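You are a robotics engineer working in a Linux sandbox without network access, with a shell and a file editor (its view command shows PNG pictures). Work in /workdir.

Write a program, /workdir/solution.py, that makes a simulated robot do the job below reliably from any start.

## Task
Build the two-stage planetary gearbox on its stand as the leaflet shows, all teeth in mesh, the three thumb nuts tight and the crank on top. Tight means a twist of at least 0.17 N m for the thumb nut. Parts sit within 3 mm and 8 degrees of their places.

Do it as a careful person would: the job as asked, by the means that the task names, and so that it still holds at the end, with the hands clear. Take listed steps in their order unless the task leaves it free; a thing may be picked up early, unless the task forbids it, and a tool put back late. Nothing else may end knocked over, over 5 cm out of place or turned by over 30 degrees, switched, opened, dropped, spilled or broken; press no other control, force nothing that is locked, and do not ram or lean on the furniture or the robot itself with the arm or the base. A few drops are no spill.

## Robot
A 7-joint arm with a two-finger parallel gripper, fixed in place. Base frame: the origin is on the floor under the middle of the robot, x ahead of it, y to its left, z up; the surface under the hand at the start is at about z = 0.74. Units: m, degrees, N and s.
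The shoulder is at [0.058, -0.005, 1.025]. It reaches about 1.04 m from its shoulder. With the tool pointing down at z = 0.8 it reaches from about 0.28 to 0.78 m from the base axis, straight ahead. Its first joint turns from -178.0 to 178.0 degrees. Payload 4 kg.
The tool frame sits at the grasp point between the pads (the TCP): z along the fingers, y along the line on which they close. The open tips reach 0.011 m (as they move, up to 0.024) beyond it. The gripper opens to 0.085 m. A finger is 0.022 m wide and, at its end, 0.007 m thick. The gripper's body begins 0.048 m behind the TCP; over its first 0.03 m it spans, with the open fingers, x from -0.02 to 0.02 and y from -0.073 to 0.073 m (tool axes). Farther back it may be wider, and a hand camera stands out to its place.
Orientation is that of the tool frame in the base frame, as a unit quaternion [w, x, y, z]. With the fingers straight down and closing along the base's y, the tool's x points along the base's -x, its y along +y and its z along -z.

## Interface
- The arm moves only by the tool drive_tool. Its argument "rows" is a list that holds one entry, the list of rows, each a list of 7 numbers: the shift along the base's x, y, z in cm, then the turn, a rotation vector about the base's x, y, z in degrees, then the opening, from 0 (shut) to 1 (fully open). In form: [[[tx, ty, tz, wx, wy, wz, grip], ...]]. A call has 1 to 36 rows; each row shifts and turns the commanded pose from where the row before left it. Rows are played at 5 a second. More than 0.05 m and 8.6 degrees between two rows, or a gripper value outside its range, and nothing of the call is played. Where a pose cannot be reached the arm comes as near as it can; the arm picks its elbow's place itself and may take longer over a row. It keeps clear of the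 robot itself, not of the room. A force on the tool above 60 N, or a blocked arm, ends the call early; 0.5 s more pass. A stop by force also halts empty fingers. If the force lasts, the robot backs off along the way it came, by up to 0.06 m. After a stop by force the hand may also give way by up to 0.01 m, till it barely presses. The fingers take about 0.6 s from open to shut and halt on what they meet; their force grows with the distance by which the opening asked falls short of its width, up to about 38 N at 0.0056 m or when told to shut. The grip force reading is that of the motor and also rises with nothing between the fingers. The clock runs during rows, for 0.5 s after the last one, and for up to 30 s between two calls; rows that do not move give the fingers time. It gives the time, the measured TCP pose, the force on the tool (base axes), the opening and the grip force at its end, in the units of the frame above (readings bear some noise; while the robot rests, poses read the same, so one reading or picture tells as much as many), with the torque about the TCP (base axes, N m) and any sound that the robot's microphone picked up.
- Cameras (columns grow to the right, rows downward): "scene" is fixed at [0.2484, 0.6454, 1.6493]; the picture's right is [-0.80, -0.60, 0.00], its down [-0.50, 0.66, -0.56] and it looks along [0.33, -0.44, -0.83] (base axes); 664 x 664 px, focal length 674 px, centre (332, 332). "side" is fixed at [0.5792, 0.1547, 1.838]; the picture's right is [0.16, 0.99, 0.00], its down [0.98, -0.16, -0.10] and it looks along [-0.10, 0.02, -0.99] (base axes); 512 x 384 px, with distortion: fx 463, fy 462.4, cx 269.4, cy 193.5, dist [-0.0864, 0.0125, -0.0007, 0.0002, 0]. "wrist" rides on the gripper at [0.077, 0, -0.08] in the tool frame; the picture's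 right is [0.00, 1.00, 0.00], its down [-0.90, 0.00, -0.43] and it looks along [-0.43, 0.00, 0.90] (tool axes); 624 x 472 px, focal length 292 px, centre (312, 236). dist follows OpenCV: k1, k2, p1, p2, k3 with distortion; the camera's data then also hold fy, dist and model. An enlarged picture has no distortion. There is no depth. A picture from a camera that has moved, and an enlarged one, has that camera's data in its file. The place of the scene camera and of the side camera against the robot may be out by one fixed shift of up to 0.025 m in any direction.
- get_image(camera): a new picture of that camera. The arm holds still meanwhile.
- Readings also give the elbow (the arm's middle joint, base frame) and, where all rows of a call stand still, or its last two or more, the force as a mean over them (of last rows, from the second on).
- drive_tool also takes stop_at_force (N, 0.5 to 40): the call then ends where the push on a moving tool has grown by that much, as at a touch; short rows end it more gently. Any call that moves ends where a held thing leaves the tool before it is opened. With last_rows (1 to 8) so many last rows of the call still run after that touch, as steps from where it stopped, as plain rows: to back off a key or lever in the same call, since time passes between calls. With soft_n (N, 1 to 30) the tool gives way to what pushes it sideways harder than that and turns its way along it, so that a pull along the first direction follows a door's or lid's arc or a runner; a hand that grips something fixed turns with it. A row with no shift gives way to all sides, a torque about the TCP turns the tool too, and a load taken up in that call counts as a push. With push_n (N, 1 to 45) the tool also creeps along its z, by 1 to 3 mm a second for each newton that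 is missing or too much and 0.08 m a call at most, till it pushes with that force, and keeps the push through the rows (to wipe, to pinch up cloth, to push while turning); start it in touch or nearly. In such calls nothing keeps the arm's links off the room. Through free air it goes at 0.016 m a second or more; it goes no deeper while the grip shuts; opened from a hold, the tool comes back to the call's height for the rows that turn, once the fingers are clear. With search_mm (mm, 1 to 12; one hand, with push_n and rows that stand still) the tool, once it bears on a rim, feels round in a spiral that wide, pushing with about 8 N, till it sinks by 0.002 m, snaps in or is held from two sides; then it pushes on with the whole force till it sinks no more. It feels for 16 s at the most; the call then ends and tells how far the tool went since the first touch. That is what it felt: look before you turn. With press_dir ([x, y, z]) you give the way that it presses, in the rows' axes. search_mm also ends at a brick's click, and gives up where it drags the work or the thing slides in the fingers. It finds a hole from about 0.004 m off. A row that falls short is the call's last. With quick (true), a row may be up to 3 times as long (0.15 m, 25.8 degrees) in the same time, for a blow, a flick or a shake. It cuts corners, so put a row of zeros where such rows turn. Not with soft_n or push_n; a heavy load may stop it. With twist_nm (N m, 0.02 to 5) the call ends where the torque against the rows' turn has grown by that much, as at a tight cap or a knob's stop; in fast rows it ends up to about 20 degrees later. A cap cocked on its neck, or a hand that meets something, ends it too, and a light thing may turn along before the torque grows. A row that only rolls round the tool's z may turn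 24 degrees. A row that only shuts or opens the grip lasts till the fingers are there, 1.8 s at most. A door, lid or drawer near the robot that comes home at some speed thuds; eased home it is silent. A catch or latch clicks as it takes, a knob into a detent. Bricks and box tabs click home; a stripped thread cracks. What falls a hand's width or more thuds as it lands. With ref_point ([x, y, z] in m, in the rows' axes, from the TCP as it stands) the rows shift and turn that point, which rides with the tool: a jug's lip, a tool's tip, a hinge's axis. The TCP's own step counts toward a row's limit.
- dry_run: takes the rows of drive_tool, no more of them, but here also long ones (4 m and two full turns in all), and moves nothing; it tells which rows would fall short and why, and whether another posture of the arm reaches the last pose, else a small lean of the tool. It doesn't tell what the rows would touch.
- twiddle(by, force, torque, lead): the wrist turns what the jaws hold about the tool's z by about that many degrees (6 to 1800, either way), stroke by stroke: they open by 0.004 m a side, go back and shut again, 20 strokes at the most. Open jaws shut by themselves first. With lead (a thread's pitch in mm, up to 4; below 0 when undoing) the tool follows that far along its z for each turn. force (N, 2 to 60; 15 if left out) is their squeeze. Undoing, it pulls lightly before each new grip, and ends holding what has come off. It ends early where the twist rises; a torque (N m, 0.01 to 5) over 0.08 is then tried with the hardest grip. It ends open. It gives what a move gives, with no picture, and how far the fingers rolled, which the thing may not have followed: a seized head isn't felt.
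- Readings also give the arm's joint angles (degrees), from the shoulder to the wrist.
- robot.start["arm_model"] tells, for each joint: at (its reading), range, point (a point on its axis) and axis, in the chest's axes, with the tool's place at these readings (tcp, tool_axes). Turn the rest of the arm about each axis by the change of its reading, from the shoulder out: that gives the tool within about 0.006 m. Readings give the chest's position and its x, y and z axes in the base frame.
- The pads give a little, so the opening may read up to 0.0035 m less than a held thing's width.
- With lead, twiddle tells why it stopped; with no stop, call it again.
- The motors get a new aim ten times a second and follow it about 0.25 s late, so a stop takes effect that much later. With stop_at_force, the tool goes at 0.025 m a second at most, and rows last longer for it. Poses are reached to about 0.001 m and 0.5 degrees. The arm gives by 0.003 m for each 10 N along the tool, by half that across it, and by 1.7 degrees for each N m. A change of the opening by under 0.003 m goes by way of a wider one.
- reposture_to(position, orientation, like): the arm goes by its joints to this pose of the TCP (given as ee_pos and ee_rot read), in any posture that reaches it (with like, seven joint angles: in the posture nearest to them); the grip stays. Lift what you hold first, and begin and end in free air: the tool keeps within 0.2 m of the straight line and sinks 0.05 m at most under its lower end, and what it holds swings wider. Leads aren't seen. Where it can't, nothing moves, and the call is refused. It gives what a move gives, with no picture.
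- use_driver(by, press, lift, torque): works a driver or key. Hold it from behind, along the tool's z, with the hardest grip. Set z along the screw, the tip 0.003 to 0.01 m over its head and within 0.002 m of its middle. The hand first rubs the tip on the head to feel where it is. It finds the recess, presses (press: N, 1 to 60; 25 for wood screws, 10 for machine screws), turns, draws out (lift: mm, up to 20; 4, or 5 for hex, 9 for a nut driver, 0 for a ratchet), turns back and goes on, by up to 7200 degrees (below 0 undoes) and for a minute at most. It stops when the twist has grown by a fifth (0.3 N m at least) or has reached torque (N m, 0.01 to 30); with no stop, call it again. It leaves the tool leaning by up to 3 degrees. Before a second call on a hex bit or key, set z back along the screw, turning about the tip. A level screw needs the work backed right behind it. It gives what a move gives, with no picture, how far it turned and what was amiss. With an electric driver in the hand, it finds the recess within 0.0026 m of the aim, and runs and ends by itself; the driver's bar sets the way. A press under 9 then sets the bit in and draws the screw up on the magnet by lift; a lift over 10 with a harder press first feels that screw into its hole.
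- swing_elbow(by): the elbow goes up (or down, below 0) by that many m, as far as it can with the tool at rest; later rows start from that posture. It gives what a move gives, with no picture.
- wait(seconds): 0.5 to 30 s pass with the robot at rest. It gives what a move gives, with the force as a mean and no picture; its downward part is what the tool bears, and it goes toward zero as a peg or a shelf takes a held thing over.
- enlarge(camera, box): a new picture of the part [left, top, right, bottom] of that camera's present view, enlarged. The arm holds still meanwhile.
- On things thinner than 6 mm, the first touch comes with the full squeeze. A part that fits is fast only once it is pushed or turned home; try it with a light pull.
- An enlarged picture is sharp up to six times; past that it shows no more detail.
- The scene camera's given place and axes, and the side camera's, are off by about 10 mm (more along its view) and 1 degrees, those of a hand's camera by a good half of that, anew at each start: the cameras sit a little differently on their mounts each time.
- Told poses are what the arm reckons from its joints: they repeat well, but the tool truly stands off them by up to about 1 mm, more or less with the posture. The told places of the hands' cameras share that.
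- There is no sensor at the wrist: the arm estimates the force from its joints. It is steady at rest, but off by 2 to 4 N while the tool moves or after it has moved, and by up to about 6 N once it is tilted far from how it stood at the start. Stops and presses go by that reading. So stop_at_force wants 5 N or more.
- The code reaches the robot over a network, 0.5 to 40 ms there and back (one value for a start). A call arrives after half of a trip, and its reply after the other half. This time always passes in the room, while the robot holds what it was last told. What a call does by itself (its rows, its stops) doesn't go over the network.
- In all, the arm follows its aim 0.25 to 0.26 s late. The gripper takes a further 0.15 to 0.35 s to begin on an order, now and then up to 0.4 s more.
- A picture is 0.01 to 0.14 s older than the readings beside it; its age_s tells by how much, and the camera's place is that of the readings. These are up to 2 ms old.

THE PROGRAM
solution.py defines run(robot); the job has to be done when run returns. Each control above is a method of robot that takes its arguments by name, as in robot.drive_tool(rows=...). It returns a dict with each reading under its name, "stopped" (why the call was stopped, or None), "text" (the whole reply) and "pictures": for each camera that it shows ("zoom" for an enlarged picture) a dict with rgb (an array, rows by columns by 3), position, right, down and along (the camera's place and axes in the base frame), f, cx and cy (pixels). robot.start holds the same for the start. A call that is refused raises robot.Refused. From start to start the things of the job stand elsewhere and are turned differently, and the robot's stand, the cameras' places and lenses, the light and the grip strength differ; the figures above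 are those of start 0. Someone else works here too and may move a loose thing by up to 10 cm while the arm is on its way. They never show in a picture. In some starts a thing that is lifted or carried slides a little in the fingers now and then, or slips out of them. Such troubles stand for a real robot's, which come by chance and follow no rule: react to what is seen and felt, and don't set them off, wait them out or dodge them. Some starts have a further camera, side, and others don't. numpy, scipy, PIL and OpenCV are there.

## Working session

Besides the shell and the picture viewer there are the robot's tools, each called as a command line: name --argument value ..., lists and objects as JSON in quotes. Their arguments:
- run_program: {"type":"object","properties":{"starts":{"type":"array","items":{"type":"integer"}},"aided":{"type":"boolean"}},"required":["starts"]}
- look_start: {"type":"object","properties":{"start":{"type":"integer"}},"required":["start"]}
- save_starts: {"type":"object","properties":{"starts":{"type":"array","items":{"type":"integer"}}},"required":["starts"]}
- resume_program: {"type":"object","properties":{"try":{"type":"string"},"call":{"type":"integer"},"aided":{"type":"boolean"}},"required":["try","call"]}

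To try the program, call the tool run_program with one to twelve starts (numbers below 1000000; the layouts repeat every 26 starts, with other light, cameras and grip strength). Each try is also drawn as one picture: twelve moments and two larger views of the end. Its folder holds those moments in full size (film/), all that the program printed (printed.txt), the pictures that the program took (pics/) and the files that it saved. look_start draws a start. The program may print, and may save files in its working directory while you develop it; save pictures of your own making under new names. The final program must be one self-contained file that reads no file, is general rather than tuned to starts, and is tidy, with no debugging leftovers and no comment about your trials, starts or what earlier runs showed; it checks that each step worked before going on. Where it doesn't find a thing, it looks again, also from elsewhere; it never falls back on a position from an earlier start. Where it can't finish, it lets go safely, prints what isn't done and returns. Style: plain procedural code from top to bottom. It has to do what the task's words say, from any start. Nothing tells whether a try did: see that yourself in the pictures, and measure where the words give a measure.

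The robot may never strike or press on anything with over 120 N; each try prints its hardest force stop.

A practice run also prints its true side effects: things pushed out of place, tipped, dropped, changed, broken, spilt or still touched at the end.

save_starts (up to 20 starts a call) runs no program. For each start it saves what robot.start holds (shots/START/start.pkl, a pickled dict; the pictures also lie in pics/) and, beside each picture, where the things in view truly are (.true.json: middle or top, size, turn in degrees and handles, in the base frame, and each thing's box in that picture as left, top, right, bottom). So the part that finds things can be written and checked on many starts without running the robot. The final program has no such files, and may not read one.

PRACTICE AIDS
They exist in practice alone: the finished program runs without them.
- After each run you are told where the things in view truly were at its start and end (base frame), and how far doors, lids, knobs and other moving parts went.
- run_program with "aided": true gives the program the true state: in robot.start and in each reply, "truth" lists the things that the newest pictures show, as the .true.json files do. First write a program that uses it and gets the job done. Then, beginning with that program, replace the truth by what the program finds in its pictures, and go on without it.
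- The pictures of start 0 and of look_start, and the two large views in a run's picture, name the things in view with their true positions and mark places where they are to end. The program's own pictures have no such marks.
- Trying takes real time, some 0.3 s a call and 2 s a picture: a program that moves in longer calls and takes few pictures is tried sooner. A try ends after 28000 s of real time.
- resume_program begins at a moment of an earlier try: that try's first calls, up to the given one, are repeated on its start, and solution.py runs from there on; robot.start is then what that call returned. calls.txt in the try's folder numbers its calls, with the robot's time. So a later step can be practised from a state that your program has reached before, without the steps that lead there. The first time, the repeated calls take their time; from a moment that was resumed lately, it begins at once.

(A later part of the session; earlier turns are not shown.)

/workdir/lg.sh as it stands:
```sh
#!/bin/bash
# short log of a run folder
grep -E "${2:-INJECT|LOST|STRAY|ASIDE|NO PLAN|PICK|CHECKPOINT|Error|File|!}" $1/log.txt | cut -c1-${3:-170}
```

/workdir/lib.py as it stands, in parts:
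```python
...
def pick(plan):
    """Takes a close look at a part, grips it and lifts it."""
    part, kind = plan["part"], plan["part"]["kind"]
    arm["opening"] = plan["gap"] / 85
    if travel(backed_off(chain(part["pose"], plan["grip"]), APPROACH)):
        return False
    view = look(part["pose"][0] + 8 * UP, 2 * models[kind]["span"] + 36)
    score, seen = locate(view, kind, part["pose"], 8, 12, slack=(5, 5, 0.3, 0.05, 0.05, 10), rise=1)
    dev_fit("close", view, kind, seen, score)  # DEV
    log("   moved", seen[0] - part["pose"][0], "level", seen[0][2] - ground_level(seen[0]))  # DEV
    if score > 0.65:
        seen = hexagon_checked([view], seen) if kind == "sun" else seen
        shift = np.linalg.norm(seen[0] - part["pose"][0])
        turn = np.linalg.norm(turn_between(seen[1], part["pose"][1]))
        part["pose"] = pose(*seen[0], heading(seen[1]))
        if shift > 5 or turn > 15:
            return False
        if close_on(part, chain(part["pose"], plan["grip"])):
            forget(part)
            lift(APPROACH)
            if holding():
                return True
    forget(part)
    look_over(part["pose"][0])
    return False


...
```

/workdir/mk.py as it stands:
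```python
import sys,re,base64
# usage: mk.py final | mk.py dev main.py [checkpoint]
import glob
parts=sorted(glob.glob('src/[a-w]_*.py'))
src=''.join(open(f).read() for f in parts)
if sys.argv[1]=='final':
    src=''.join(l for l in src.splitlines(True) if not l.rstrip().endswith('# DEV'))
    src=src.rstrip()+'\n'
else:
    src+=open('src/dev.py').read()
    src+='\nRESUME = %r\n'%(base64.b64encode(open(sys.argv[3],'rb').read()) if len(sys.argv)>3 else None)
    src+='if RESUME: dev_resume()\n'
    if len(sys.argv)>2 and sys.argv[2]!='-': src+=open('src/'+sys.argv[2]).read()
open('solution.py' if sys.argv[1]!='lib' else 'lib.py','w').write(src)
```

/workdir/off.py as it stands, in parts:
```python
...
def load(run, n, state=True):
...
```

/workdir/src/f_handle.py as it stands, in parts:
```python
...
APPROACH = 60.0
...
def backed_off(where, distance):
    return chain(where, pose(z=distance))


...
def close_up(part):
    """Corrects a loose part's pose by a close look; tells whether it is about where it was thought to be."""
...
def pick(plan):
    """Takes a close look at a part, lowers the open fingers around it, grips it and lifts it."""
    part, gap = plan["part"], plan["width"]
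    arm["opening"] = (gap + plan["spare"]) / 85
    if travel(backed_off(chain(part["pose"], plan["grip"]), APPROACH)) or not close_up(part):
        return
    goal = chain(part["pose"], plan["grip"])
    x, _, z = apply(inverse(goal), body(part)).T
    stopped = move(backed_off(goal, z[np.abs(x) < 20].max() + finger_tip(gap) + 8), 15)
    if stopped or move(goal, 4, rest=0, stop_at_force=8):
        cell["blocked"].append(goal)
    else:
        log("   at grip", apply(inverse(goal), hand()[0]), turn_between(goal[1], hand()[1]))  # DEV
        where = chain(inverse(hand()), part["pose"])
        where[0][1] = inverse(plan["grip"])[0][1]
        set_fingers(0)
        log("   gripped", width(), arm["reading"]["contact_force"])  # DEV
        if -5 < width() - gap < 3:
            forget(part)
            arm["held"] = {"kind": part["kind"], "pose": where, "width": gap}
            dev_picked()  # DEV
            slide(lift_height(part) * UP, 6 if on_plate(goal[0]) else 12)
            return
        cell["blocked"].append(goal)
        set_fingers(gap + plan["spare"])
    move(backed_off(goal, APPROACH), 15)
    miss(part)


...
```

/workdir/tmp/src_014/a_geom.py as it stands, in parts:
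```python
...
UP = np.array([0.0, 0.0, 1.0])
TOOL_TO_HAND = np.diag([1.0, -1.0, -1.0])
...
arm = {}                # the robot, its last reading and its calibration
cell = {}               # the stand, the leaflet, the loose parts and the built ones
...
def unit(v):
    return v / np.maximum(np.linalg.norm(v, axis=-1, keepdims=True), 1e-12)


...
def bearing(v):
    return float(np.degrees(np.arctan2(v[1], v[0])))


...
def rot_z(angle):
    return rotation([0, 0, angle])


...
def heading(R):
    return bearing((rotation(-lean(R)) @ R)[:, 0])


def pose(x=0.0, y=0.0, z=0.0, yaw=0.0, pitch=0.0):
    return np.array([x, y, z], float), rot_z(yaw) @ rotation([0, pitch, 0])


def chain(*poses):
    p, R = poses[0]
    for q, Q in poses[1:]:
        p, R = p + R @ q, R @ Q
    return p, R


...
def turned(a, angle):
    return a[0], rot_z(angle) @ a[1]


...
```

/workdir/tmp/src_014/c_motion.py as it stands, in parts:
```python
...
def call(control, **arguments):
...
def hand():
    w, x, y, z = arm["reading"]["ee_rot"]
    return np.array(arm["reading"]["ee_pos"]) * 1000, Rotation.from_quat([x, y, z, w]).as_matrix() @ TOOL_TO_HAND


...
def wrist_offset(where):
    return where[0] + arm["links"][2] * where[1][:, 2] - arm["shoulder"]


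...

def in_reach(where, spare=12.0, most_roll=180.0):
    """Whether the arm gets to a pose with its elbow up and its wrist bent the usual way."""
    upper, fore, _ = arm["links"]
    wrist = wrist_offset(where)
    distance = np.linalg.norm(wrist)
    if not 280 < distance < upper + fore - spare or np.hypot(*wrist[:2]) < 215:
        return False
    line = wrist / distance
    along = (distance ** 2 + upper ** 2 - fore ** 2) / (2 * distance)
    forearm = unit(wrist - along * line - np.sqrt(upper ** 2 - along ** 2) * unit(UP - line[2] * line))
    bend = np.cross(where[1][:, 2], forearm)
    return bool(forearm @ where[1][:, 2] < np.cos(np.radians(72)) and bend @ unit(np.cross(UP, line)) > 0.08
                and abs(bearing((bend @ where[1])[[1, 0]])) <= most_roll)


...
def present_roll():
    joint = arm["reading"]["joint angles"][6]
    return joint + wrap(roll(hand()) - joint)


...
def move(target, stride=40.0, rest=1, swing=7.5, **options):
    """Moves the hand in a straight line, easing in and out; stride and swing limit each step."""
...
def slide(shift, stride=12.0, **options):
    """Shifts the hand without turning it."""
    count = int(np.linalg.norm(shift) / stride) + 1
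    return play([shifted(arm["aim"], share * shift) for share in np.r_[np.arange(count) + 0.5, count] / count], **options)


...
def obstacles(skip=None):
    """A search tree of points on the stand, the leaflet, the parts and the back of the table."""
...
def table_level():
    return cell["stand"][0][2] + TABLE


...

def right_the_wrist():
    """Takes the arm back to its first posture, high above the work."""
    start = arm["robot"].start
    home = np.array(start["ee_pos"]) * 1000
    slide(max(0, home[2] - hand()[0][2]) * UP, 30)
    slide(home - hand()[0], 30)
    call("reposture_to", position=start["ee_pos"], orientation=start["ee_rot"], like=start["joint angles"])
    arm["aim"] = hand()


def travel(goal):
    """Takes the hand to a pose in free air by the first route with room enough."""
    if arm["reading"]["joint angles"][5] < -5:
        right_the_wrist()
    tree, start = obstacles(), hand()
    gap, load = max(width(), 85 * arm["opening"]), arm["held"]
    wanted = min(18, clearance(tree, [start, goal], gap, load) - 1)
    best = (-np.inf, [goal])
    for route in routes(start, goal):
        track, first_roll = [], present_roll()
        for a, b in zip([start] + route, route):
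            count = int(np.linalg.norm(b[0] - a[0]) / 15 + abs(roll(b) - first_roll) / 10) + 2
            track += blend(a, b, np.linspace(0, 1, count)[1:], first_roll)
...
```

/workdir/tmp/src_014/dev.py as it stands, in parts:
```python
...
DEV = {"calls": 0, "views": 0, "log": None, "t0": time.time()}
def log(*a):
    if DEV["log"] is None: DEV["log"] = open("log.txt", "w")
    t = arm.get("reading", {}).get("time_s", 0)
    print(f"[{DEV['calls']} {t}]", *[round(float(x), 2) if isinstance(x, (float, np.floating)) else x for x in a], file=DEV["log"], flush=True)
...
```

View /workdir/start0/pics/000_scene.png

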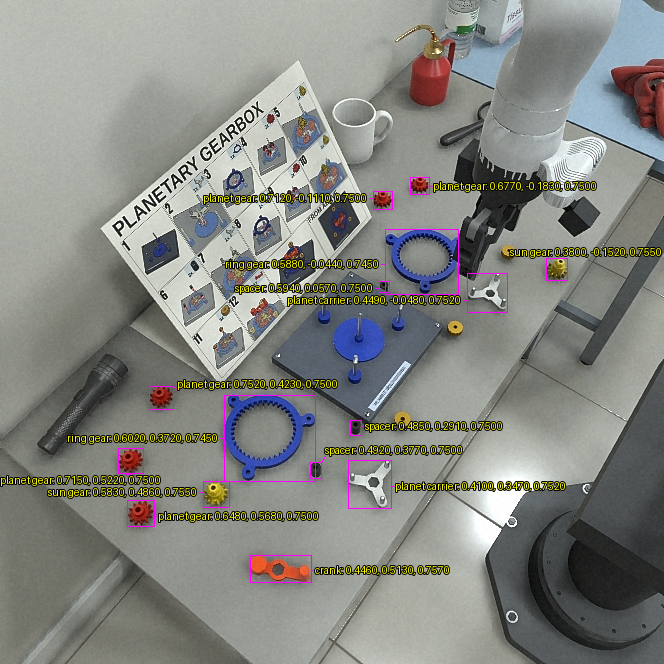

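```bash
cd /workdir; ls runs | tail -30; for s in 54 61; do head -12 runs/014_start$s/trace.txt | cut -c1-260; echo; done; for s in 52 53 55 56 57 59 62 63; do head -1 runs/014_start$s/trace.txt | sed 's/.*\[/[/' ; done
```

```text
011_start1
011_start2
011_start3
011_start4
011_start5
012_start10
012_start11
012_start12
012_start27
012_start28
012_start30
012_start33
012_start34
012_start6
012_start7
012_start8
012_start9
013_start1
013_start4
013_start6
014_start52
014_start53
014_start54
014_start55
014_start56
014_start57
014_start59
014_start61
014_start62
014_start63
1 drive_tool 4.6 [0.6497, 0.1129, 1.0182] [0.0, 0.75, 0.662, 0.0] [0.8, -0.3, -0.5] [-0.17, 0.18, 0.1] 0.0851 [169.3, -50.8, 122.6, 49.6, 41.0, 95.2, 53.5]
3 drive_tool 9.2 [0.6405, 0.1642, 0.9305] [0.0, 0.199, 0.98, -0.002] [0.3, -0.1, 1.5] [-0.05, 0.11, 0.04] 0.0851 [169.1, -59.4, 111.6, 60.9, 53.3, 88.5, 113.6]
5 drive_tool 11.5 [0.6275, 0.1866, 0.9284] [0.044, 0.4, 0.913, -0.074] [2.0, 0.9, 0.1] [-0.17, 0.39, -0.18] 0.0851 [175.4, -70.1, 90.2, 59.9, 79.2, 107.1, 77.6]
6 drive_tool 14.0 [0.609, 0.0899, 0.9172] [-0.149, 0.71, 0.67, 0.157] [0.7, 0.5, 0.6] [-0.17, 0.17, 0.02] 0.0851 [140.3, -76.8, 79.9, 80.9, 61.3, 83.3, 42.5]
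8 drive_tool 17.5 [0.5936, 0.1622, 0.919] [0.0, 0.989, 0.146, 0.0] [0.1, 0.1, 0.8] [-0.16, 0.03, -0.16] 0.0851 [163.2, -59.6, 103.6, 74.7, 57.2, 86.4, -36.3]
10 drive_tool 20.0 [0.5192, 0.1396, 0.9192] [-0.038, 0.956, 0.143, 0.254] [2.0, 0.8, 0.2] [-0.15, 0.25, -0.12] 0.0851 [140.8, -43.5, 97.1, 124.4, 84.2, 48.1, -74.3]
12 drive_tool 23.2 [0.5543, 0.218, 0.9177] [0.067, 0.921, -0.335, 0.186] [-0.1, 0.5, -0.5] [-0.2, -0.07, 0.03] 0.0851 [175.4, -63.0, 94.6, 90.6, 82.0, 98.3, -123.2]
13 drive_tool 25.7 [0.6342, 0.1265, 0.9241] [-0.114, 0.833, -0.509, -0.184] [0.9, -0.2, 0.8] [-0.02, 0.07, -0.03] 0.0851 [156.4, -78.1, 80.1, 54.9, 60.4, 101.0, -101.5]
15 drive_tool 29.1 [0.6234, 0.1858, 0.9305] [0.0, -0.477, 0.879, 0.001] [1.5, -1.1, -0.1] [0.03, 0.3, -0.09] 0.0851 [168.5, -64.8, 97.7, 64.0, 64.0, 94.4, -174.8]
17 drive_tool 34.1 [0.5709, 0.1434, 1.0064] [-0.002, 0.965, 0.003, 0.26] [0.4, 1.3, 0.4] [-0.12, 0.28, -0.24] 0.0851 [149.8, -57.7, 76.1, 106.3, 85.0, 87.4, -80.6]
19 drive_tool 36.0 [0.5821, -0.0017, 0.9765] [0.0, 0.996, 0.0, 0.089] [1.6, -0.3, 0.8] [-0.15, 0.35, 0.0] 0.0851 [137.8, -66.0, 75.2, 89.7, 73.5, 97.5, -52.2]
21 drive_tool 41.3 [0.6724, -0.182, 0.9769] [-0.001, 0.996, 0.002, 0.087] [0.1, -0.1, 1.3] [-0.13, 0.18, -0.02] 0.0851 [133.7, -70.3, 78.4, 60.7, 80.8, 99.7, -17.6]

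1 drive_tool 5.0 [0.5902, -0.0311, 1.0184] [-0.002, 0.826, 0.563, 0.0] [-1.2, -0.5, 2.1] [0.2, -0.22, 0.03] 0.0853 [143.4, -45.4, 111.7, 69.6, 41.2, 89.9, 44.5]
3 drive_tool 9.5 [0.6362, 0.0021, 0.9247] [0.001, 0.331, 0.944, 0.0] [-1.8, -0.8, 3.1] [0.16, -0.35, 0.15] 0.0853 [148.5, -61.3, 102.5, 69.7, 59.0, 89.2, 106.6]
5 drive_tool 12.8 [0.6292, 0.0682, 0.9199] [0.142, 0.74, 0.637, -0.164] [-0.4, -1.7, 1.6] [0.46, -0.11, -0.02] 0.0853 [175.3, -59.4, 123.5, 59.6, 62.5, 100.5, 39.8]
7 drive_tool 15.7 [0.5854, -0.0585, 0.9159] [-0.127, 0.793, 0.57, 0.176] [-1.9, -1.5, 0.6] [0.17, -0.03, -0.01] 0.0853 [120.3, -63.2, 97.4, 87.2, 43.3, 68.1, 51.6]
9 drive_tool 19.3 [0.5915, 0.0212, 0.9214] [0.002, 1.0, 0.014, 0.001] [-0.4, -2.3, -0.8] [0.46, -0.08, -0.08] 0.0853 [152.2, -45.3, 127.0, 80.7, 36.9, 72.0, -26.7]
11 drive_tool 21.8 [0.5144, 0.0195, 0.92] [-0.002, 0.966, 0.013, 0.258] [-0.4, 0.0, 2.3] [0.11, 0.09, 0.06] 0.0853 [134.7, -21.7, 123.4, 128.3, 69.3, 21.0, -65.3]
13 drive_tool 25.5 [0.5838, 0.1004, 0.9175] [0.12, 0.807, -0.549, 0.179] [-0.5, -1.7, 2.6] [0.37, -0.09, 0.02] 0.0853 [175.1, -46.0, 129.8, 85.1, 58.9, 80.1, -126.6]
15 drive_tool 28.6 [0.6243, -0.0255, 0.9251] [-0.138, 0.756, -0.618, -0.168] [0.5, -0.3, 0.9] [0.11, 0.18, 0.18] 0.0853 [138.3, -63.0, 110.6, 62.5, 31.6, 85.1, -91.2]
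17 drive_tool 32.1 [0.6294, 0.0338, 0.9311] [0.001, -0.354, 0.935, -0.002] [0.1, -0.8, 1.6] [0.14, -0.16, 0.09] 0.0853 [159.6, -46.8, 134.9, 70.1, 32.4, 75.4, -161.7]
19 drive_tool 37.7 [0.5729, -0.0027, 1.0071] [0.0, 0.966, 0.001, 0.258] [0.9, -0.2, 0.3] [0.14, 0.26, 0.1] 0.0853 [120.7, -37.2, 91.7, 110.2, 64.0, 52.6, -53.4]
21 drive_tool 39.6 [0.5833, -0.1482, 0.9764] [-0.001, 0.996, -0.001, 0.088] [0.9, 0.1, 1.4] [0.0, 0.12, 0.03] 0.0853 [121.3, -51.3, 98.2, 84.7, 54.4, 77.6, -22.7]
23 drive_tool 44.7 [0.6735, -0.3272, 0.9771] [-0.001, 0.996, -0.001, 0.088] [-1.2, -0.6, -0.6] [0.05, -0.07, -0.01] 0.0853 [131.1, -64.2, 104.3, 39.0, 61.0, 91.6, 10.2]

[11.8, 30.7, -10.0, 70.8, 5.0, 78.9, 68.2]
[70.1, 36.9, 44.1, 67.4, -24.9, 84.6, -53.7]
[15.4, 30.8, 32.0, 73.7, -16.0, 79.8, 84.8]
[4.0, 25.2, -6.1, 79.3, 2.7, 75.7, -74.2]
[91.6, -38.4, 121.4, 75.0, 32.0, 83.6, 49.2]
[35.2, 41.9, 26.4, 52.6, -17.3, 88.6, 81.3]
[31.1, 29.8, 25.4, 73.9, -12.8, 78.9, 82.2]
[7.4, 33.9, -36.8, 71.5, 19.9, 80.5, 56.9]
```

```bash
cd /workdir; cat > tmp/post.py <<'E'
import pickle,glob,numpy as np,re
for s in range(13):
    try: d=pickle.load(open(f'shots/{s}/start.pkl','rb'))
    except Exception as e: print(s,e); continue
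    print(s,d['ee_pos'],d['ee_rot'],d['joint angles'],d['elbow'],d['chest position'])
for run in sorted(glob.glob('runs/01[24]_*')):
    Q=np.array([eval(l[l.rindex('['):]) for l in open(run+'/trace.txt')])
    print(run,len(Q),'q1',Q[:,0].min(),Q[:,0].max(),'q2',Q[:,1].min(),Q[:,1].max(),'q3',Q[:,2].min(),Q[:,2].max(),'q6',Q[:,5].min(),Q[:,5].max(), 'share q2<0',(Q[:,1]<0).mean().round(2), 'share |q3|>60',(abs(Q[:,2])>60).mean().round(2))
E
python3 tmp/post.py; grep -h "out of reach\|meet the robot" runs/014_start5[34]/log.txt | cut -c1-420 | sed -n '1p;2p;7p;8p;9p'
```

```text
0 [0.4204, 0.1271, 1.05] [0.0, -0.001, 1.0, 0.0] [-23.9, 19.0, -58.2, 92.5, 16.4, 77.8, 143.6] [0.177, -0.0609, 1.4238] [-0.0, -0.0, 1.0248]
1 [0.079, 0.453, 1.0373] [0.0, 0.0, 1.0, 0.001] [86.7, 20.5, -1.0, 82.8, 0.3, 76.7, 92.3] [0.0739, 0.1469, 1.4188] [-0.0003, 0.0002, 1.0251]
2 [0.3636, 0.3, 1.0646] [0.0, -0.001, 1.0, 0.0] [41.1, 16.4, -4.6, 83.7, 1.3, 80.0, 134.3] [0.1531, 0.074, 1.4289] [-0.0001, 0.0001, 1.0247]
3 [0.4392, -0.2313, 1.0545] [0.0, 0.0, 1.0, 0.0] [-13.5, 19.4, 26.0, 82.8, -8.5, 79.8, -140.3] [0.1969, -0.0391, 1.4209] [0.0, 0.0, 1.0248]
4 [0.4309, -0.1605, 1.0584] [-0.001, 0.0, 1.0, 0.0] [-3.9, 13.7, 25.4, 89.5, -5.9, 78.2, -150.1] [0.161, -0.0129, 1.4331] [-0.0001, 0.0001, 1.0247]
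5 [0.1926, -0.4181, 1.0366] [0.001, 0.0, 1.0, -0.001] [-72.2, 18.5, 0.6, 85.8, -0.2, 75.6, -107.2] [0.0961, -0.129, 1.4239] [-0.0003, 0.0002, 1.0248]
6 [0.4494, 0.0943, 1.0449] [-0.001, 0.0, 1.0, 0.0] [-30.1, 24.9, -64.4, 89.9, 22.7, 79.7, 143.6] [0.204, -0.0942, 1.4089] [-0.0, -0.0003, 1.0248]
7 [0.45, 0.0017, 1.0876] [0.0, 0.001, 1.0, 0.002] [-50.4, 36.0, -90.9, 85.2, 35.9, 94.4, 142.4] [0.2051, -0.194, 1.3688] [-0.0002, 0.0001, 1.0248]
8 [0.4398, 0.1333, 1.1145] [0.0, 0.0, 1.0, 0.0] [-10.1, 16.1, -40.3, 79.0, 10.3, 88.7, 150.6] [0.1701, -0.0259, 1.43] [-0.0, 0.0002, 1.0245]
9 [0.4568, -0.0541, 1.1024] [0.0, -0.001, 1.0, 0.0] [13.6, 12.3, 27.9, 83.3, -5.7, 85.9, -165.8] [0.1509, 0.0159, 1.4349] [0.0001, -0.0001, 1.0249]
10 [0.3544, 0.2926, 1.0598] [0.0, 0.0, 1.0, 0.0] [41.1, 14.9, -4.6, 86.6, 1.2, 78.5, 134.2] [0.1449, 0.0671, 1.4322] [0.0001, 0.0, 1.0248]
11 [0.52, 0.0829, 1.0403] [-0.001, 0.0, 1.0, 0.0] [-25.5, 36.0, -65.4, 78.0, 32.3, 86.0, 142.5] [0.275, -0.113, 1.369] [0.0001, -0.0001, 1.0248]
12 [0.2979, 0.3502, 1.1026] [0.0, -0.001, 1.0, 0.001] [58.7, 14.9, 4.2, 78.6, -1.1, 86.4, 125.5] [0.121, 0.09, 1.431] [-0.0001, -0.0001, 1.025]
runs/012_start10 362 q1 -13.1 90.2 q2 -1.4 82.3 q3 -45.0 106.7 q6 11.6 105.1 share q2<0 0.0 share |q3|>60 0.01
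runs/012_start11 326 q1 -65.6 88.1 q2 -4.0 83.1 q3 -83.4 93.8 q6 8.2 96.5 share q2<0 0.0 share |q3|>60 0.16
runs/012_start12 323 q1 5.0 103.5 q2 5.3 74.0 q3 -47.6 57.9 q6 9.4 90.0 share q2<0 0.0 share |q3|>60 0.0
runs/012_start27 392 q1 -0.5 102.6 q2 -1.4 74.2 q3 -51.6 55.9 q6 3.6 88.5 share q2<0 0.01 share |q3|>60 0.0
runs/012_start28 47 q1 -26.7 62.6 q2 5.1 61.5 q3 -29.8 45.3 q6 10.0 93.7 share q2<0 0.0 share |q3|>60 0.0
runs/012_start30 128 q1 -20.9 75.9 q2 0.5 68.7 q3 -10.7 79.6 q6 8.5 96.1 share q2<0 0.0 share |q3|>60 0.02
runs/012_start33 356 q1 -15.1 84.1 q2 8.9 81.7 q3 -46.0 50.4 q6 -23.1 97.7 share q2<0 0.0 share |q3|>60 0.0
runs/012_start34 47 q1 -15.0 102.5 q2 -6.0 56.2 q3 -10.4 90.8 q6 6.9 94.6 share q2<0 0.02 share |q3|>60 0.11
runs/012_start6 312 q1 -85.7 25.9 q2 -1.9 72.0 q3 -42.3 65.2 q6 6.4 88.6 share q2<0 0.0 share |q3|>60 0.0
runs/012_start7 396 q1 -47.4 91.6 q2 12.7 87.5 q3 -63.4 108.4 q6 -111.1 103.0 share q2<0 0.0 share |q3|>60 0.46
runs/012_start8 387 q1 -64.4 76.3 q2 -3.9 74.1 q3 -52.9 56.5 q6 6.0 91.8 share q2<0 0.0 share |q3|>60 0.0
runs/012_start9 38 q1 -65.6 34.5 q2 12.7 63.9 q3 -77.4 20.5 q6 9.3 96.0 share q2<0 0.0 share |q3|>60 0.11
runs/014_start52 121 q1 -28.6 90.0 q2 2.2 60.3 q3 -25.8 61.8 q6 7.8 89.5 share q2<0 0.0 share |q3|>60 0.07
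runs/014_start53 372 q1 -33.1 175.2 q2 3.8 87.1 q3 -96.4 132.3 q6 7.3 108.2 share q2<0 0.0 share |q3|>60 0.18
runs/014_start54 79 q1 95.1 175.5 q2 -78.1 -21.2 q3 58.2 122.6 q6 48.1 108.7 share q2<0 1.0 share |q3|>60 0.99
runs/014_start55 479 q1 -62.2 113.2 q2 2.5 105.7 q3 -12.0 118.4 q6 12.3 107.6 share q2<0 0.0 share |q3|>60 0.81
runs/014_start56 673 q1 -80.6 146.1 q2 1.0 94.6 q3 -70.8 115.7 q6 7.1 99.5 share q2<0 0.0 share |q3|>60 0.18
runs/014_start57 375 q1 37.8 144.6 q2 -77.1 -12.7 q3 98.7 170.9 q6 8.6 96.1 share q2<0 1.0 share |q3|>60 1.0
runs/014_start59 492 q1 -16.8 107.6 q2 10.3 81.0 q3 -22.4 80.8 q6 8.5 107.4 share q2<0 0.0 share |q3|>60 0.05
runs/014_start61 153 q1 90.5 175.6 q2 -81.3 -21.7 q3 66.1 134.9 q6 21.0 101.1 share q2<0 1.0 share |q3|>60 1.0
runs/014_start62 432 q1 -9.7 140.0 q2 -1.4 75.0 q3 -50.7 93.6 q6 11.3 99.0 share q2<0 0.0 share |q3|>60 0.06
runs/014_start63 393 q1 -64.9 97.8 q2 -4.7 83.0 q3 -68.9 43.5 q6 8.2 95.5 share q2<0 0.01 share |q3|>60 0.01
[346 758.2]    ! drive_tool {} out of reach, approached as far as the arm can: row 7 (row 7: the arm would meet the robot's body; short by 0.005 m and 3.0 degrees) [-0.0065, 0.3711, 0.8734] [-0.7, 0.6, 1.5] 0.09
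[438 990.9]    ! drive_tool {} out of reach, approached as far as the arm can: row 10 (row 10: the arm would meet the robot's body; short by 0.009 m and 7.0 degrees) [0.0487, 0.3261, 0.8712] [0.0, 2.8, -1.5] 0.09
[5 9.2]    ! drive_tool {} out of reach, approached as far as the arm can: row 5 (row 5: joint 1 at its end (1 is at the shoulder); short by 0.007 m and 6.0 degrees) [0.6275, 0.1866, 0.9284] [2.0, 0.9, 0.1] 0.09
[12 20.0]    ! drive_tool {} out of reach, approached as far as the arm can: row 9 (row 9: joint 1 at its end (1 is at the shoulder); short by 0.004 m and 3.0 degrees) [0.5543, 0.218, 0.9177] [-0.1, 0.5, -0.5] 0.09
[29 54.3]    ! drive_tool {} out of reach, approached as far as the arm can: row 2 (row 2: joint 1 at its end (1 is at the shoulder); short by 0.043 m and 0.0 degrees) [0.443, 0.3006, 0.9778] [1.7, 1.0, 0.7] 0.09
```

```bash
cd /workdir; cp -r src tmp/src_015pre; python3 - <<'E'
import re
p='src/c_motion.py'; s=open(p).read()
old=s[s.index('def right_the_wrist():'):s.index('    tree, start = obstacles(), hand()')]
new='''def resume_posture():
    """Takes the arm high above the work, and there back to its usual posture."""
    direction = bearing(cell["stand"][0] - arm["shoulder"])
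    home = chain(pose(*arm["shoulder"][:2], table_level() + 400, direction), pose(380))
    slide(max(0, table_level() + 220 - hand()[0][2]) * UP, 30)
    move((home[0], rot_z(heading(hand()[1]))), 30)
    x, y, z, w = Rotation.from_matrix(turned(home, present_roll() / 2)[1] @ TOOL_TO_HAND).as_quat()
    log("POSTURE from", arm["reading"]["joint angles"], hand()[0])  # DEV
    if hand()[0][2] > table_level() + 330:
        call("reposture_to", position=[float(v) for v in home[0] / 1000], orientation=[float(v) for v in (w, x, y, z)],
             like=[direction, 10, 0, 85, 0, 85, present_roll() / 2])
        arm["aim"] = hand()
    log("POSTURE to", arm["reading"]["joint angles"], hand()[0])  # DEV


def travel(goal):
    """Takes the hand to a pose in free air, with the elbow up; tells why it didn't get there, if it didn't."""
    joints = arm["reading"]["joint angles"]
    if abs(joints[0]) > 150 or joints[1] < -15 or joints[5] < -5:
        resume_posture()
    elif arm["reading"]["elbow"][2] * 1000 < highest_elbow(hand())[2] - 80:
        log("ELBOW from", joints, arm["reading"]["elbow"], highest_elbow(hand()))  # DEV
        call("swing_elbow", by=0.3)
        log("ELBOW to", arm["reading"]["joint angles"], arm["reading"]["elbow"], hand()[0] - arm["aim"][0])  # DEV
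    stopped = follow_route(goal)
    if stopped and "reach" in stopped:
        resume_posture()
        stopped = follow_route(goal)
    return stopped


def follow_route(goal):
    """Takes the hand to a pose by the first route with room enough."""
'''
s=s.replace(old,new)
old=s[s.index('def in_reach('):s.index('    bend = np.cross(where[1][:, 2], forearm)')]
new='''def highest_elbow(where):
    upper, fore, _ = arm["links"]
    distance, line = np.linalg.norm(wrist_offset(where)), unit(wrist_offset(where))
    along = min(upper, (distance ** 2 + upper ** 2 - fore ** 2) / (2 * distance))
    return arm["shoulder"] + along * line + np.sqrt(upper ** 2 - along ** 2) * unit(UP - line[2] * line)


def in_reach(where, spare=12.0, most_roll=180.0):
    """Whether the arm gets to a pose with its elbow up and its wrist bent the usual way."""
    wrist = wrist_offset(where)
    if not 280 < np.linalg.norm(wrist) < arm["links"][:2].sum() - spare or np.hypot(*wrist[:2]) < 215:
        return False
    forearm = unit(arm["shoulder"] + wrist - highest_elbow(where))
'''
s=s.replace(old,new).replace('bend @ unit(np.cross(UP, line)) > 0.08','bend @ unit(np.cross(UP, wrist)) > 0.08')
open(p,'w').write(s)
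p='src/f_handle.py'; s=open(p).read()
s=s.replace('''    if travel(backed_off(chain(part["pose"], plan["grip"]), APPROACH)) or not close_up(part):
        return
''','''    if travel(backed_off(chain(part["pose"], plan["grip"]), APPROACH)):
        cell["blocked"].append(chain(part["pose"], plan["grip"]))
        return
    if not close_up(part):
        return
''')
open(p,'w').write(s)
E
cat > src/x_short.py <<'E'

_steps = leaflet_steps
leaflet_steps = lambda: _steps()[:3]
E
python3 mk.py dev x_short.py; python3 -c "import solution"
```

```text
(no output)
```

run_program --starts '[54,55,61]'

```text
start 54: the program ran to its end; ended at 234 s after 122 calls; force stops 0; side effects: none; picture: runs/015_start54/film.png
truly, at the start (base frame, m): planet gear middle [0.629, 0.592, 0.75], turned -113.0 degrees; planet gear middle [0.481, 0.456, 0.75], turned -8.0 degrees; planet gear middle [0.724, 0.444, 0.75], turned -164.0 degrees; planet carrier middle [0.455, 0.372, 0.752], turned -143.0 degrees; sun gear middle [0.49, 0.195, 0.755], turned 15.0 degrees; ring gear middle [0.596, 0.366, 0.745], turned 86.0 degrees; planet gear middle [0.752, -0.134, 0.75], turned -125.0 degrees; planet gear middle [0.758, -0.212, 0.75], turned -80.0 degrees; planet gear middle [0.57, -0.303, 0.75], turned -71.0 degrees; planet carrier middle [0.473, -0.085, 0.752], turned 72.0 degrees; sun gear middle [0.529, -0.182, 0.755], turned 31.0 degrees; ring gear middle [0.632, -0.062, 0.745], turned -95.0 degrees; spacer middle [0.476, 0.012, 0.75], turned 1.0 degrees; spacer middle [0.42, 0.256, 0.75], turned 19.0 degrees; spacer middle [0.535, -0.071, 0.75], turned -169.0 degrees; crank middle [0.567, 0.499, 0.757], turned -29.0 degrees
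truly, at the end (base frame, m): planet gear middle [0.629, 0.592, 0.75], turned -113.0 degrees; planet gear middle [0.481, 0.456, 0.75], turned -8.0 degrees; planet gear middle [0.724, 0.444, 0.75], turned -164.0 degrees; planet carrier middle [0.455, 0.372, 0.752], turned -143.0 degrees; sun gear middle [0.49, 0.195, 0.755], turned 15.0 degrees; ring gear middle [0.596, 0.366, 0.745], turned 86.0 degrees; planet gear middle [0.752, -0.134, 0.75], turned -125.0 degrees; planet gear middle [0.758, -0.212, 0.75], turned -80.0 degrees; planet gear middle [0.63, 0.196, 0.781], turned 15.0 degrees; planet carrier middle [0.619, 0.164, 0.775], turned 29.0 degrees; sun gear middle [0.529, -0.182, 0.755], turned 31.0 degrees; ring gear middle [0.626, 0.17, 0.776], turned -90.0 degrees; spacer middle [0.476, 0.012, 0.75], turned 1.0 degrees; spacer middle [0.42, 0.256, 0.75], turned 19.0 degrees; spacer middle [0.535, -0.071, 0.75], turned -169.0 degrees; crank middle [0.567, 0.499, 0.757], turned -29.0 degrees
The gearbox is built.

start 55: the program ran to its end; ended at 170 s after 88 calls; force stops 0; side effects: none; picture: runs/015_start55/film.png
truly, at the start (base frame, m): planet gear middle [0.738, 0.291, 0.75], turned -9.0 degrees; planet gear middle [0.606, 0.293, 0.75], turned 168.0 degrees; planet gear middle [0.675, 0.303, 0.75], turned -32.0 degrees; planet carrier middle [0.432, 0.116, 0.752], turned -107.0 degrees; sun gear middle [0.513, 0.361, 0.755], turned 93.0 degrees; ring gear middle [0.565, 0.149, 0.745], turned 88.0 degrees; planet gear middle [0.475, -0.371, 0.75], turned 26.0 degrees; planet gear middle [0.477, -0.449, 0.75], turned 138.0 degrees; planet gear middle [0.585, -0.399, 0.75], turned 121.0 degrees; planet carrier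 middle [0.402, -0.232, 0.752], turned -100.0 degrees; sun gear middle [0.677, -0.331, 0.755], turned 116.0 degrees; ring gear middle [0.545, -0.213, 0.745], turned -84.0 degrees; spacer middle [0.493, 0.26, 0.75], turned -67.0 degrees; spacer middle [0.662, 0.237, 0.75], turned -110.0 degrees; spacer middle [0.4, -0.003, 0.75], turned -153.0 degrees; crank middle [0.434, 0.313, 0.757], turned -53.0 degrees
truly, at the end (base frame, m): planet gear middle [0.738, 0.291, 0.75], turned -9.0 degrees; planet gear middle [0.606, 0.293, 0.75], turned 168.0 degrees; planet gear middle [0.675, 0.303, 0.75], turned -32.0 degrees; planet carrier middle [0.432, 0.116, 0.752], turned -107.0 degrees; sun gear middle [0.513, 0.361, 0.755], turned 93.0 degrees; ring gear middle [0.565, 0.149, 0.745], turned 88.0 degrees; planet gear middle [0.58, -0.004, 0.781], turned -166.0 degrees; planet gear middle [0.477, -0.449, 0.75], turned 138.0 degrees; planet gear middle [0.585, -0.399, 0.75], turned 121.0 degrees; planet carrier middle [0.558, -0.03, 0.775], turned -90.0 degrees; sun gear middle [0.677, -0.331, 0.755], turned 116.0 degrees; ring gear middle [0.576, -0.03, 0.776], turned -90.0 degrees; spacer middle [0.493, 0.26, 0.75], turned -67.0 degrees; spacer middle [0.662, 0.237, 0.75], turned -110.0 degrees; spacer middle [0.4, -0.003, 0.75], turned -153.0 degrees; crank middle [0.434, 0.313, 0.757], turned -53.0 degrees
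The gearbox is built.

start 61: the program ran to its end; ended at 199 s after 101 calls; force stops 0; side effects: none; picture: runs/015_start61/film.png
truly, at the start (base frame, m): planet gear middle [0.754, 0.436, 0.75], turned -79.0 degrees; planet gear middle [0.456, 0.321, 0.75], turned 153.0 degrees; planet gear middle [0.691, 0.384, 0.75], turned 122.0 degrees; planet carrier middle [0.518, 0.205, 0.752], turned 88.0 degrees; sun gear middle [0.447, 0.248, 0.755], turned 59.0 degrees; ring gear middle [0.638, 0.234, 0.745], turned -93.0 degrees; planet gear middle [0.59, -0.348, 0.75], turned -86.0 degrees; planet gear middle [0.468, -0.329, 0.75], turned 17.0 degrees; planet gear middle [0.679, -0.378, 0.75], turned 10.0 degrees; planet carrier middle [0.502, -0.152, 0.752], turned -13.0 degrees; sun gear middle [0.512, -0.241, 0.755], turned -12.0 degrees; ring gear middle [0.638, -0.194, 0.745], turned -87.0 degrees; spacer middle [0.463, -0.017, 0.75], turned 162.0 degrees; spacer middle [0.601, -0.095, 0.75], turned 70.0 degrees; spacer middle [0.511, -0.084, 0.75], turned 171.0 degrees; crank middle [0.512, 0.413, 0.757], turned 9.0 degrees
truly, at the end (base frame, m): planet gear middle [0.754, 0.436, 0.75], turned -79.0 degrees; planet gear middle [0.456, 0.321, 0.75], turned 153.0 degrees; planet gear middle [0.691, 0.384, 0.75], turned 122.0 degrees; planet carrier middle [0.619, 0.013, 0.775], turned 31.0 degrees; sun gear middle [0.447, 0.248, 0.755], turned 59.0 degrees; ring gear middle [0.638, 0.234, 0.745], turned -93.0 degrees; planet gear middle [0.59, -0.348, 0.75], turned -86.0 degrees; planet gear middle [0.63, 0.046, 0.781], turned 135.0 degrees; planet gear middle [0.679, -0.378, 0.75], turned 10.0 degrees; planet carrier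 middle [0.502, -0.152, 0.752], turned -13.0 degrees; sun gear middle [0.512, -0.241, 0.755], turned -12.0 degrees; ring gear middle [0.626, 0.02, 0.776], turned -90.0 degrees; spacer middle [0.463, -0.017, 0.75], turned 162.0 degrees; spacer middle [0.601, -0.095, 0.75], turned 70.0 degrees; spacer middle [0.511, -0.084, 0.75], turned 171.0 degrees; crank middle [0.512, 0.413, 0.757], turned 9.0 degrees
The gearbox is built.
```

```bash
cd /workdir; for s in 54 55 61; do echo == $s; ./lg.sh runs/015_start$s "POSTURE|ELBOW|!|Error" 250; head -3 runs/015_start$s/trace.txt | sed 's/.*\[/[/'; done; python3 tmp/post.py >/dev/null; sed -i "s/01\[24\]_/015_/" tmp/post.py; python3 tmp/post.py | tail -3
```

```text
== 54
[4 9.8] POSTURE from [140.9, -18.3, 104.9, 81.3, 17.8, 93.7, 48.6] [ 422.9  110.9 1139. ]
[5 16.0] POSTURE to [17.4, 9.0, 0.6, 79.6, 0.0, 91.5, 33.1] [ 423.4  110.9 1138.5]
[60 121.2]    ! drive_tool {'stop_at_force': 12} stopped in row 21: the force on the tool changed by as much as was asked; the commanded pose now lies on the row's line, as far along as the tool got [0.5904, 0.1697, 0.8056] [0.1, 0.7, 1.4] 0.01
[169.4, -50.8, 122.7, 49.5, 41.1, 95.4, 53.2]
[169.4, -50.8, 122.7, 49.5, 41.1, 95.4, 53.2]
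[140.9, -18.3, 104.9, 81.3, 17.8, 93.7, 48.6]
== 55
[14 25.7] ELBOW from [65.0, 61.5, 90.1, 96.3, -43.9, 68.9, -46.4] [0.228, 0.3332, 1.22] [ 264.35   81.77 1383.26]
[15 25.7]    ! swing_elbow {'by': 0.3} out of reach, approached as far as the arm can: row 1 [0.5387, 0.0509, 0.9187] [-0.3, 0.9, 0.6] 0.09
[15 30.1] ELBOW to [26.5, 31.4, 7.3, 94.7, 25.3, 58.0, -107.6] [0.2591, 0.0931, 1.384] [-0.38 -0.51  0.59]
[15.4, 30.6, 32.0, 74.2, -16.1, 79.3, 85.0]
[4.0, 34.2, 14.4, 81.9, -9.0, 65.2, 148.6]
[34.8, 45.0, 38.3, 75.4, -1.9, 74.1, 73.9]
== 61
[4 9.8] POSTURE from [123.5, -23.5, 95.5, 82.0, 23.7, 95.2, 43.5] [ 440.3    9.7 1134. ]
[5 15.9] POSTURE to [0.9, 9.0, -0.6, 80.4, 0.2, 90.6, 33.3] [ 440.     9.8 1134. ]
[143.2, -45.4, 111.4, 70.0, 41.4, 89.6, 44.5]
[143.2, -45.4, 111.4, 70.0, 41.4, 89.6, 44.5]
[123.5, -23.5, 95.5, 82.0, 23.7, 95.2, 43.5]
runs/015_start54 86 q1 -17.7 169.4 q2 -50.8 61.1 q3 -18.8 122.7 q6 10.8 95.4 share q2<0 0.03 share |q3|>60 0.03
runs/015_start55 61 q1 -63.7 65.0 q2 4.8 61.5 q3 -57.2 90.1 q6 12.3 79.3 share q2<0 0.0 share |q3|>60 0.02
runs/015_start61 70 q1 -29.9 143.2 q2 -45.4 59.9 q3 -19.5 111.4 q6 9.4 95.2 share q2<0 0.04 share |q3|>60 0.04
```

```bash
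cd /workdir; grep -n "" runs/015_start54/log.txt | sed -n '/PICK carrier/,/CHECKPOINT carrier/p' | cut -c1-200; awk '$1>=57 && $1<=66' runs/015_start54/trace.txt | cut -c1-220
```

```text
70:[47 98.9] PICK carrier [-150.27 -251.48  -22.9 ] tipped 0 hand [0. 0.] width 14 room 30.85 cost 1.98
71:[47 98.9] travel 1 room 55.0 wanted 18
72:[49 104.7]   fit close carrier 0.97 [464.41 -82.67 740.02] yaw -18.05 lean [-0.  0.]
73:[49 104.7]    moved [ 0.   -0.03  0.01]
74:[51 108.6]    at grip [ 0.41 -0.31 -0.1 ] [-0.04  0.11 -0.01]
75:[52 110.1]    gripped 14.1 [0.0, 0.4, 1.2]
76:[53 112.0] PLACE carrier room 0.19 roll -17.51 heading -0.01
77:[53 112.0] travel 3 room 23.0 wanted 18
78:[57 117.2]    free 0.94 [-0.28 -0.52  0.66] [-0.13  0.01  0.19]
79:[57 117.2]   fit held carrier 0.94 [ 23.67  -0.54 -25.31] yaw -59.78 lean [-0.25  0.01]
80:[57 117.2]    in hand [-0.47 -0.54  0.23] [-0.21  0.11  0.22]
81:[57 117.2]   fit base stand 0.9 [613.64 169.39 763.12] yaw 0.16 lean [-0.  0.]
82:[57 117.2]    stand off [-0.19  0.04  0.21]
83:[58 119.7]    above [ 0.13  0.37 72.88] [-0.02  0.24  0.03] phase 0.0 [1.0, -0.3, 0.0]
84:[60 121.2]    ! drive_tool {'stop_at_force': 12} stopped in row 21: the force on the tool changed by as much as was asked; the commanded pose now lies on the row's line, as far along as the tool go
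85:[60 125.8]    down [ 0.43 -0.13 17.18] [-0.02  0.24  0.03] [0.1, 0.7, 1.4] [-0.19, 0.22, 0.01]
86:[62 128.2]    free 0.42 [ -0.52  -0.39 -15.96] [-0.58 15.09 -0.38]
87:[62 128.2]   fit held carrier 0.42 [ 23.15  -0.93 -41.27] yaw -60.13 lean [-0.78 15.1 ]
88:[62 128.2]    in hand [ -0.52  -0.39 -15.96] [-0.58 15.09 -0.38]
89:[63 130.1] travel 1 room 26.9 wanted 18
90:[65 133.8] ASIDE [  45.  -360.   -22.9] hand [ 0. -0.]
91:[65 133.8] travel 1 room 54.9 wanted 18
92:[67 137.2]    free 0.47 [ -2.68  -0.41 -14.71] [ 0.79 17.63  0.43]
93:[67 137.2]   fit held carrier 0.47 [ 20.98  -0.95 -40.02] yaw -59.31 lean [ 0.47 17.64]
94:[67 137.2]    in hand [ -2.68  -0.41 -14.71] [ 0.79 17.63  0.43]
95:[70 143.0] PICK carrier [  46.74 -360.19  -22.9 ] tipped 0 hand [0. 0.] width 14 room 30.85 cost 0.62
96:[70 143.0] travel 1 room 40.0 wanted 18
97:[72 144.6]   fit close carrier 0.95 [ 661.28 -191.    740.08] yaw -59.96 lean [-0.  0.]
98:[72 144.6]    moved [-0.49 -0.32  0.07]
99:[74 148.4]    at grip [ 0.32  0.22 -0.76] [-0.11 -0.12  0.07]
100:[75 149.9]    gripped 14.1 [1.3, 0.4, 0.5]
101:[76 151.9] PLACE carrier room -0.28 roll -17.55 heading 0.07
102:[76 151.9] travel 1 room 20.7 wanted 18
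103:[78 155.5]    free 0.94 [ 0.25 -0.8   0.58] [-0.13  0.02  0.28]
104:[78 155.5]   fit held carrier 0.94 [ 24.22  -0.82 -24.76] yaw -59.75 lean [-0.11  0.23]
105:[78 155.5]    in hand [ 0.09 -0.82  0.21] [-0.23  0.11  0.32]
106:[78 155.5]   fit base stand 0.89 [614.03 169.03 763.16] yaw 0.17 lean [-0.  0.]
107:[78 155.5]    stand off [ 0.2  -0.31  0.25]
108:[79 157.9]    above [ 0.18 -0.32 72.78] [-0.11 -0.   -0.4 ] phase 0.0 [0.6, 0.1, 1.0]
109:[81 164.5]    down [0.28 0.28 0.38] [ 0.11 -0.   -0.06] [0.0, 0.2, 2.8] [-0.24, 0.14, 0.04]
110:[84 168.2]   fit base stand 0.92 [613.89 169.13 762.99] yaw 0.2 lean [-0.  0.]
111:[84 168.2]    stand off [ 0.06 -0.21  0.08]
112:[84 168.2]   fit built carrier 0.94 [614.39 169.18 763.49] yaw -59.85 lean [-0.11 -0.06]
113:[84 168.2] SEATED carrier 0.94 [ 0.56 -0.16  0.58] lean 0.12
114:[84 168.2]   fit follow carrier 0.94 [614.4  169.18 763.49] yaw -59.84 lean [-0.13 -0.08]
115:[84 168.2]    turned -0.03
116:[84 168.2] CHECKPOINT carrier real 205 cpu 46
58 drive_tool 119.7 [0.5901, 0.1702, 0.8613] [-0.002, 1.0, 0.0, -0.002] [1.0, -0.3, 0.0] [-0.16, 0.22, -0.02] 0.0141 [27.5, 43.7, 18.1, 78.3, -14.5, 60.5, -6.8]
59 drive_tool 121.2 [0.5901, 0.1699, 0.8532] [-0.002, 1.0, 0.0, -0.002] [0.9, 0.2, 1.0] [-0.1, 0.17, 0.04] 0.0141 [27.4, 44.2, 17.9, 78.8, -14.7, 59.4, -6.7]
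60 drive_tool 125.8 [0.5904, 0.1697, 0.8056] [-0.002, 1.0, 0.0, -0.002] [0.1, 0.7, 1.4] [-0.19, 0.22, 0.01] 0.0068 [26.7, 48.1, 16.6, 81.0, -15.6, 53.4, -5.9]
61 drive_tool 128.2 [0.5897, 0.1694, 0.8831] [-0.002, 1.0, 0.0, -0.002] [0.3, -0.4, -1.1] [-0.01, -0.07, 0.0] 0.0068 [27.2, 42.0, 17.7, 76.9, -13.4, 63.2, -7.7]
63 drive_tool 130.1 [0.5896, 0.1694, 0.8837] [-0.003, 1.0, 0.0, 0.003] [0.2, -0.6, -1.2] [0.02, 0.01, -0.07] 0.0068 [27.2, 41.6, 17.6, 77.5, -13.4, 62.5, -7.6]
64 drive_tool 133.8 [0.6084, -0.1919, 0.977] [0.001, 0.996, 0.001, 0.085] [1.4, -0.4, -0.4] [-0.01, 0.29, -0.05] 0.0068 [-11.0, 33.8, 18.1, 74.6, -15.7, 64.7, 31.3]
66 drive_tool 137.2 [0.6368, -0.1904, 0.795] [-0.002, 1.0, 0.001, 0.001] [0.9, 0.2, 1.1] [-0.17, 0.16, -0.05] 0.0068 [-10.0, 54.6, 17.9, 68.5, -17.3, 59.3, 29.6]
```

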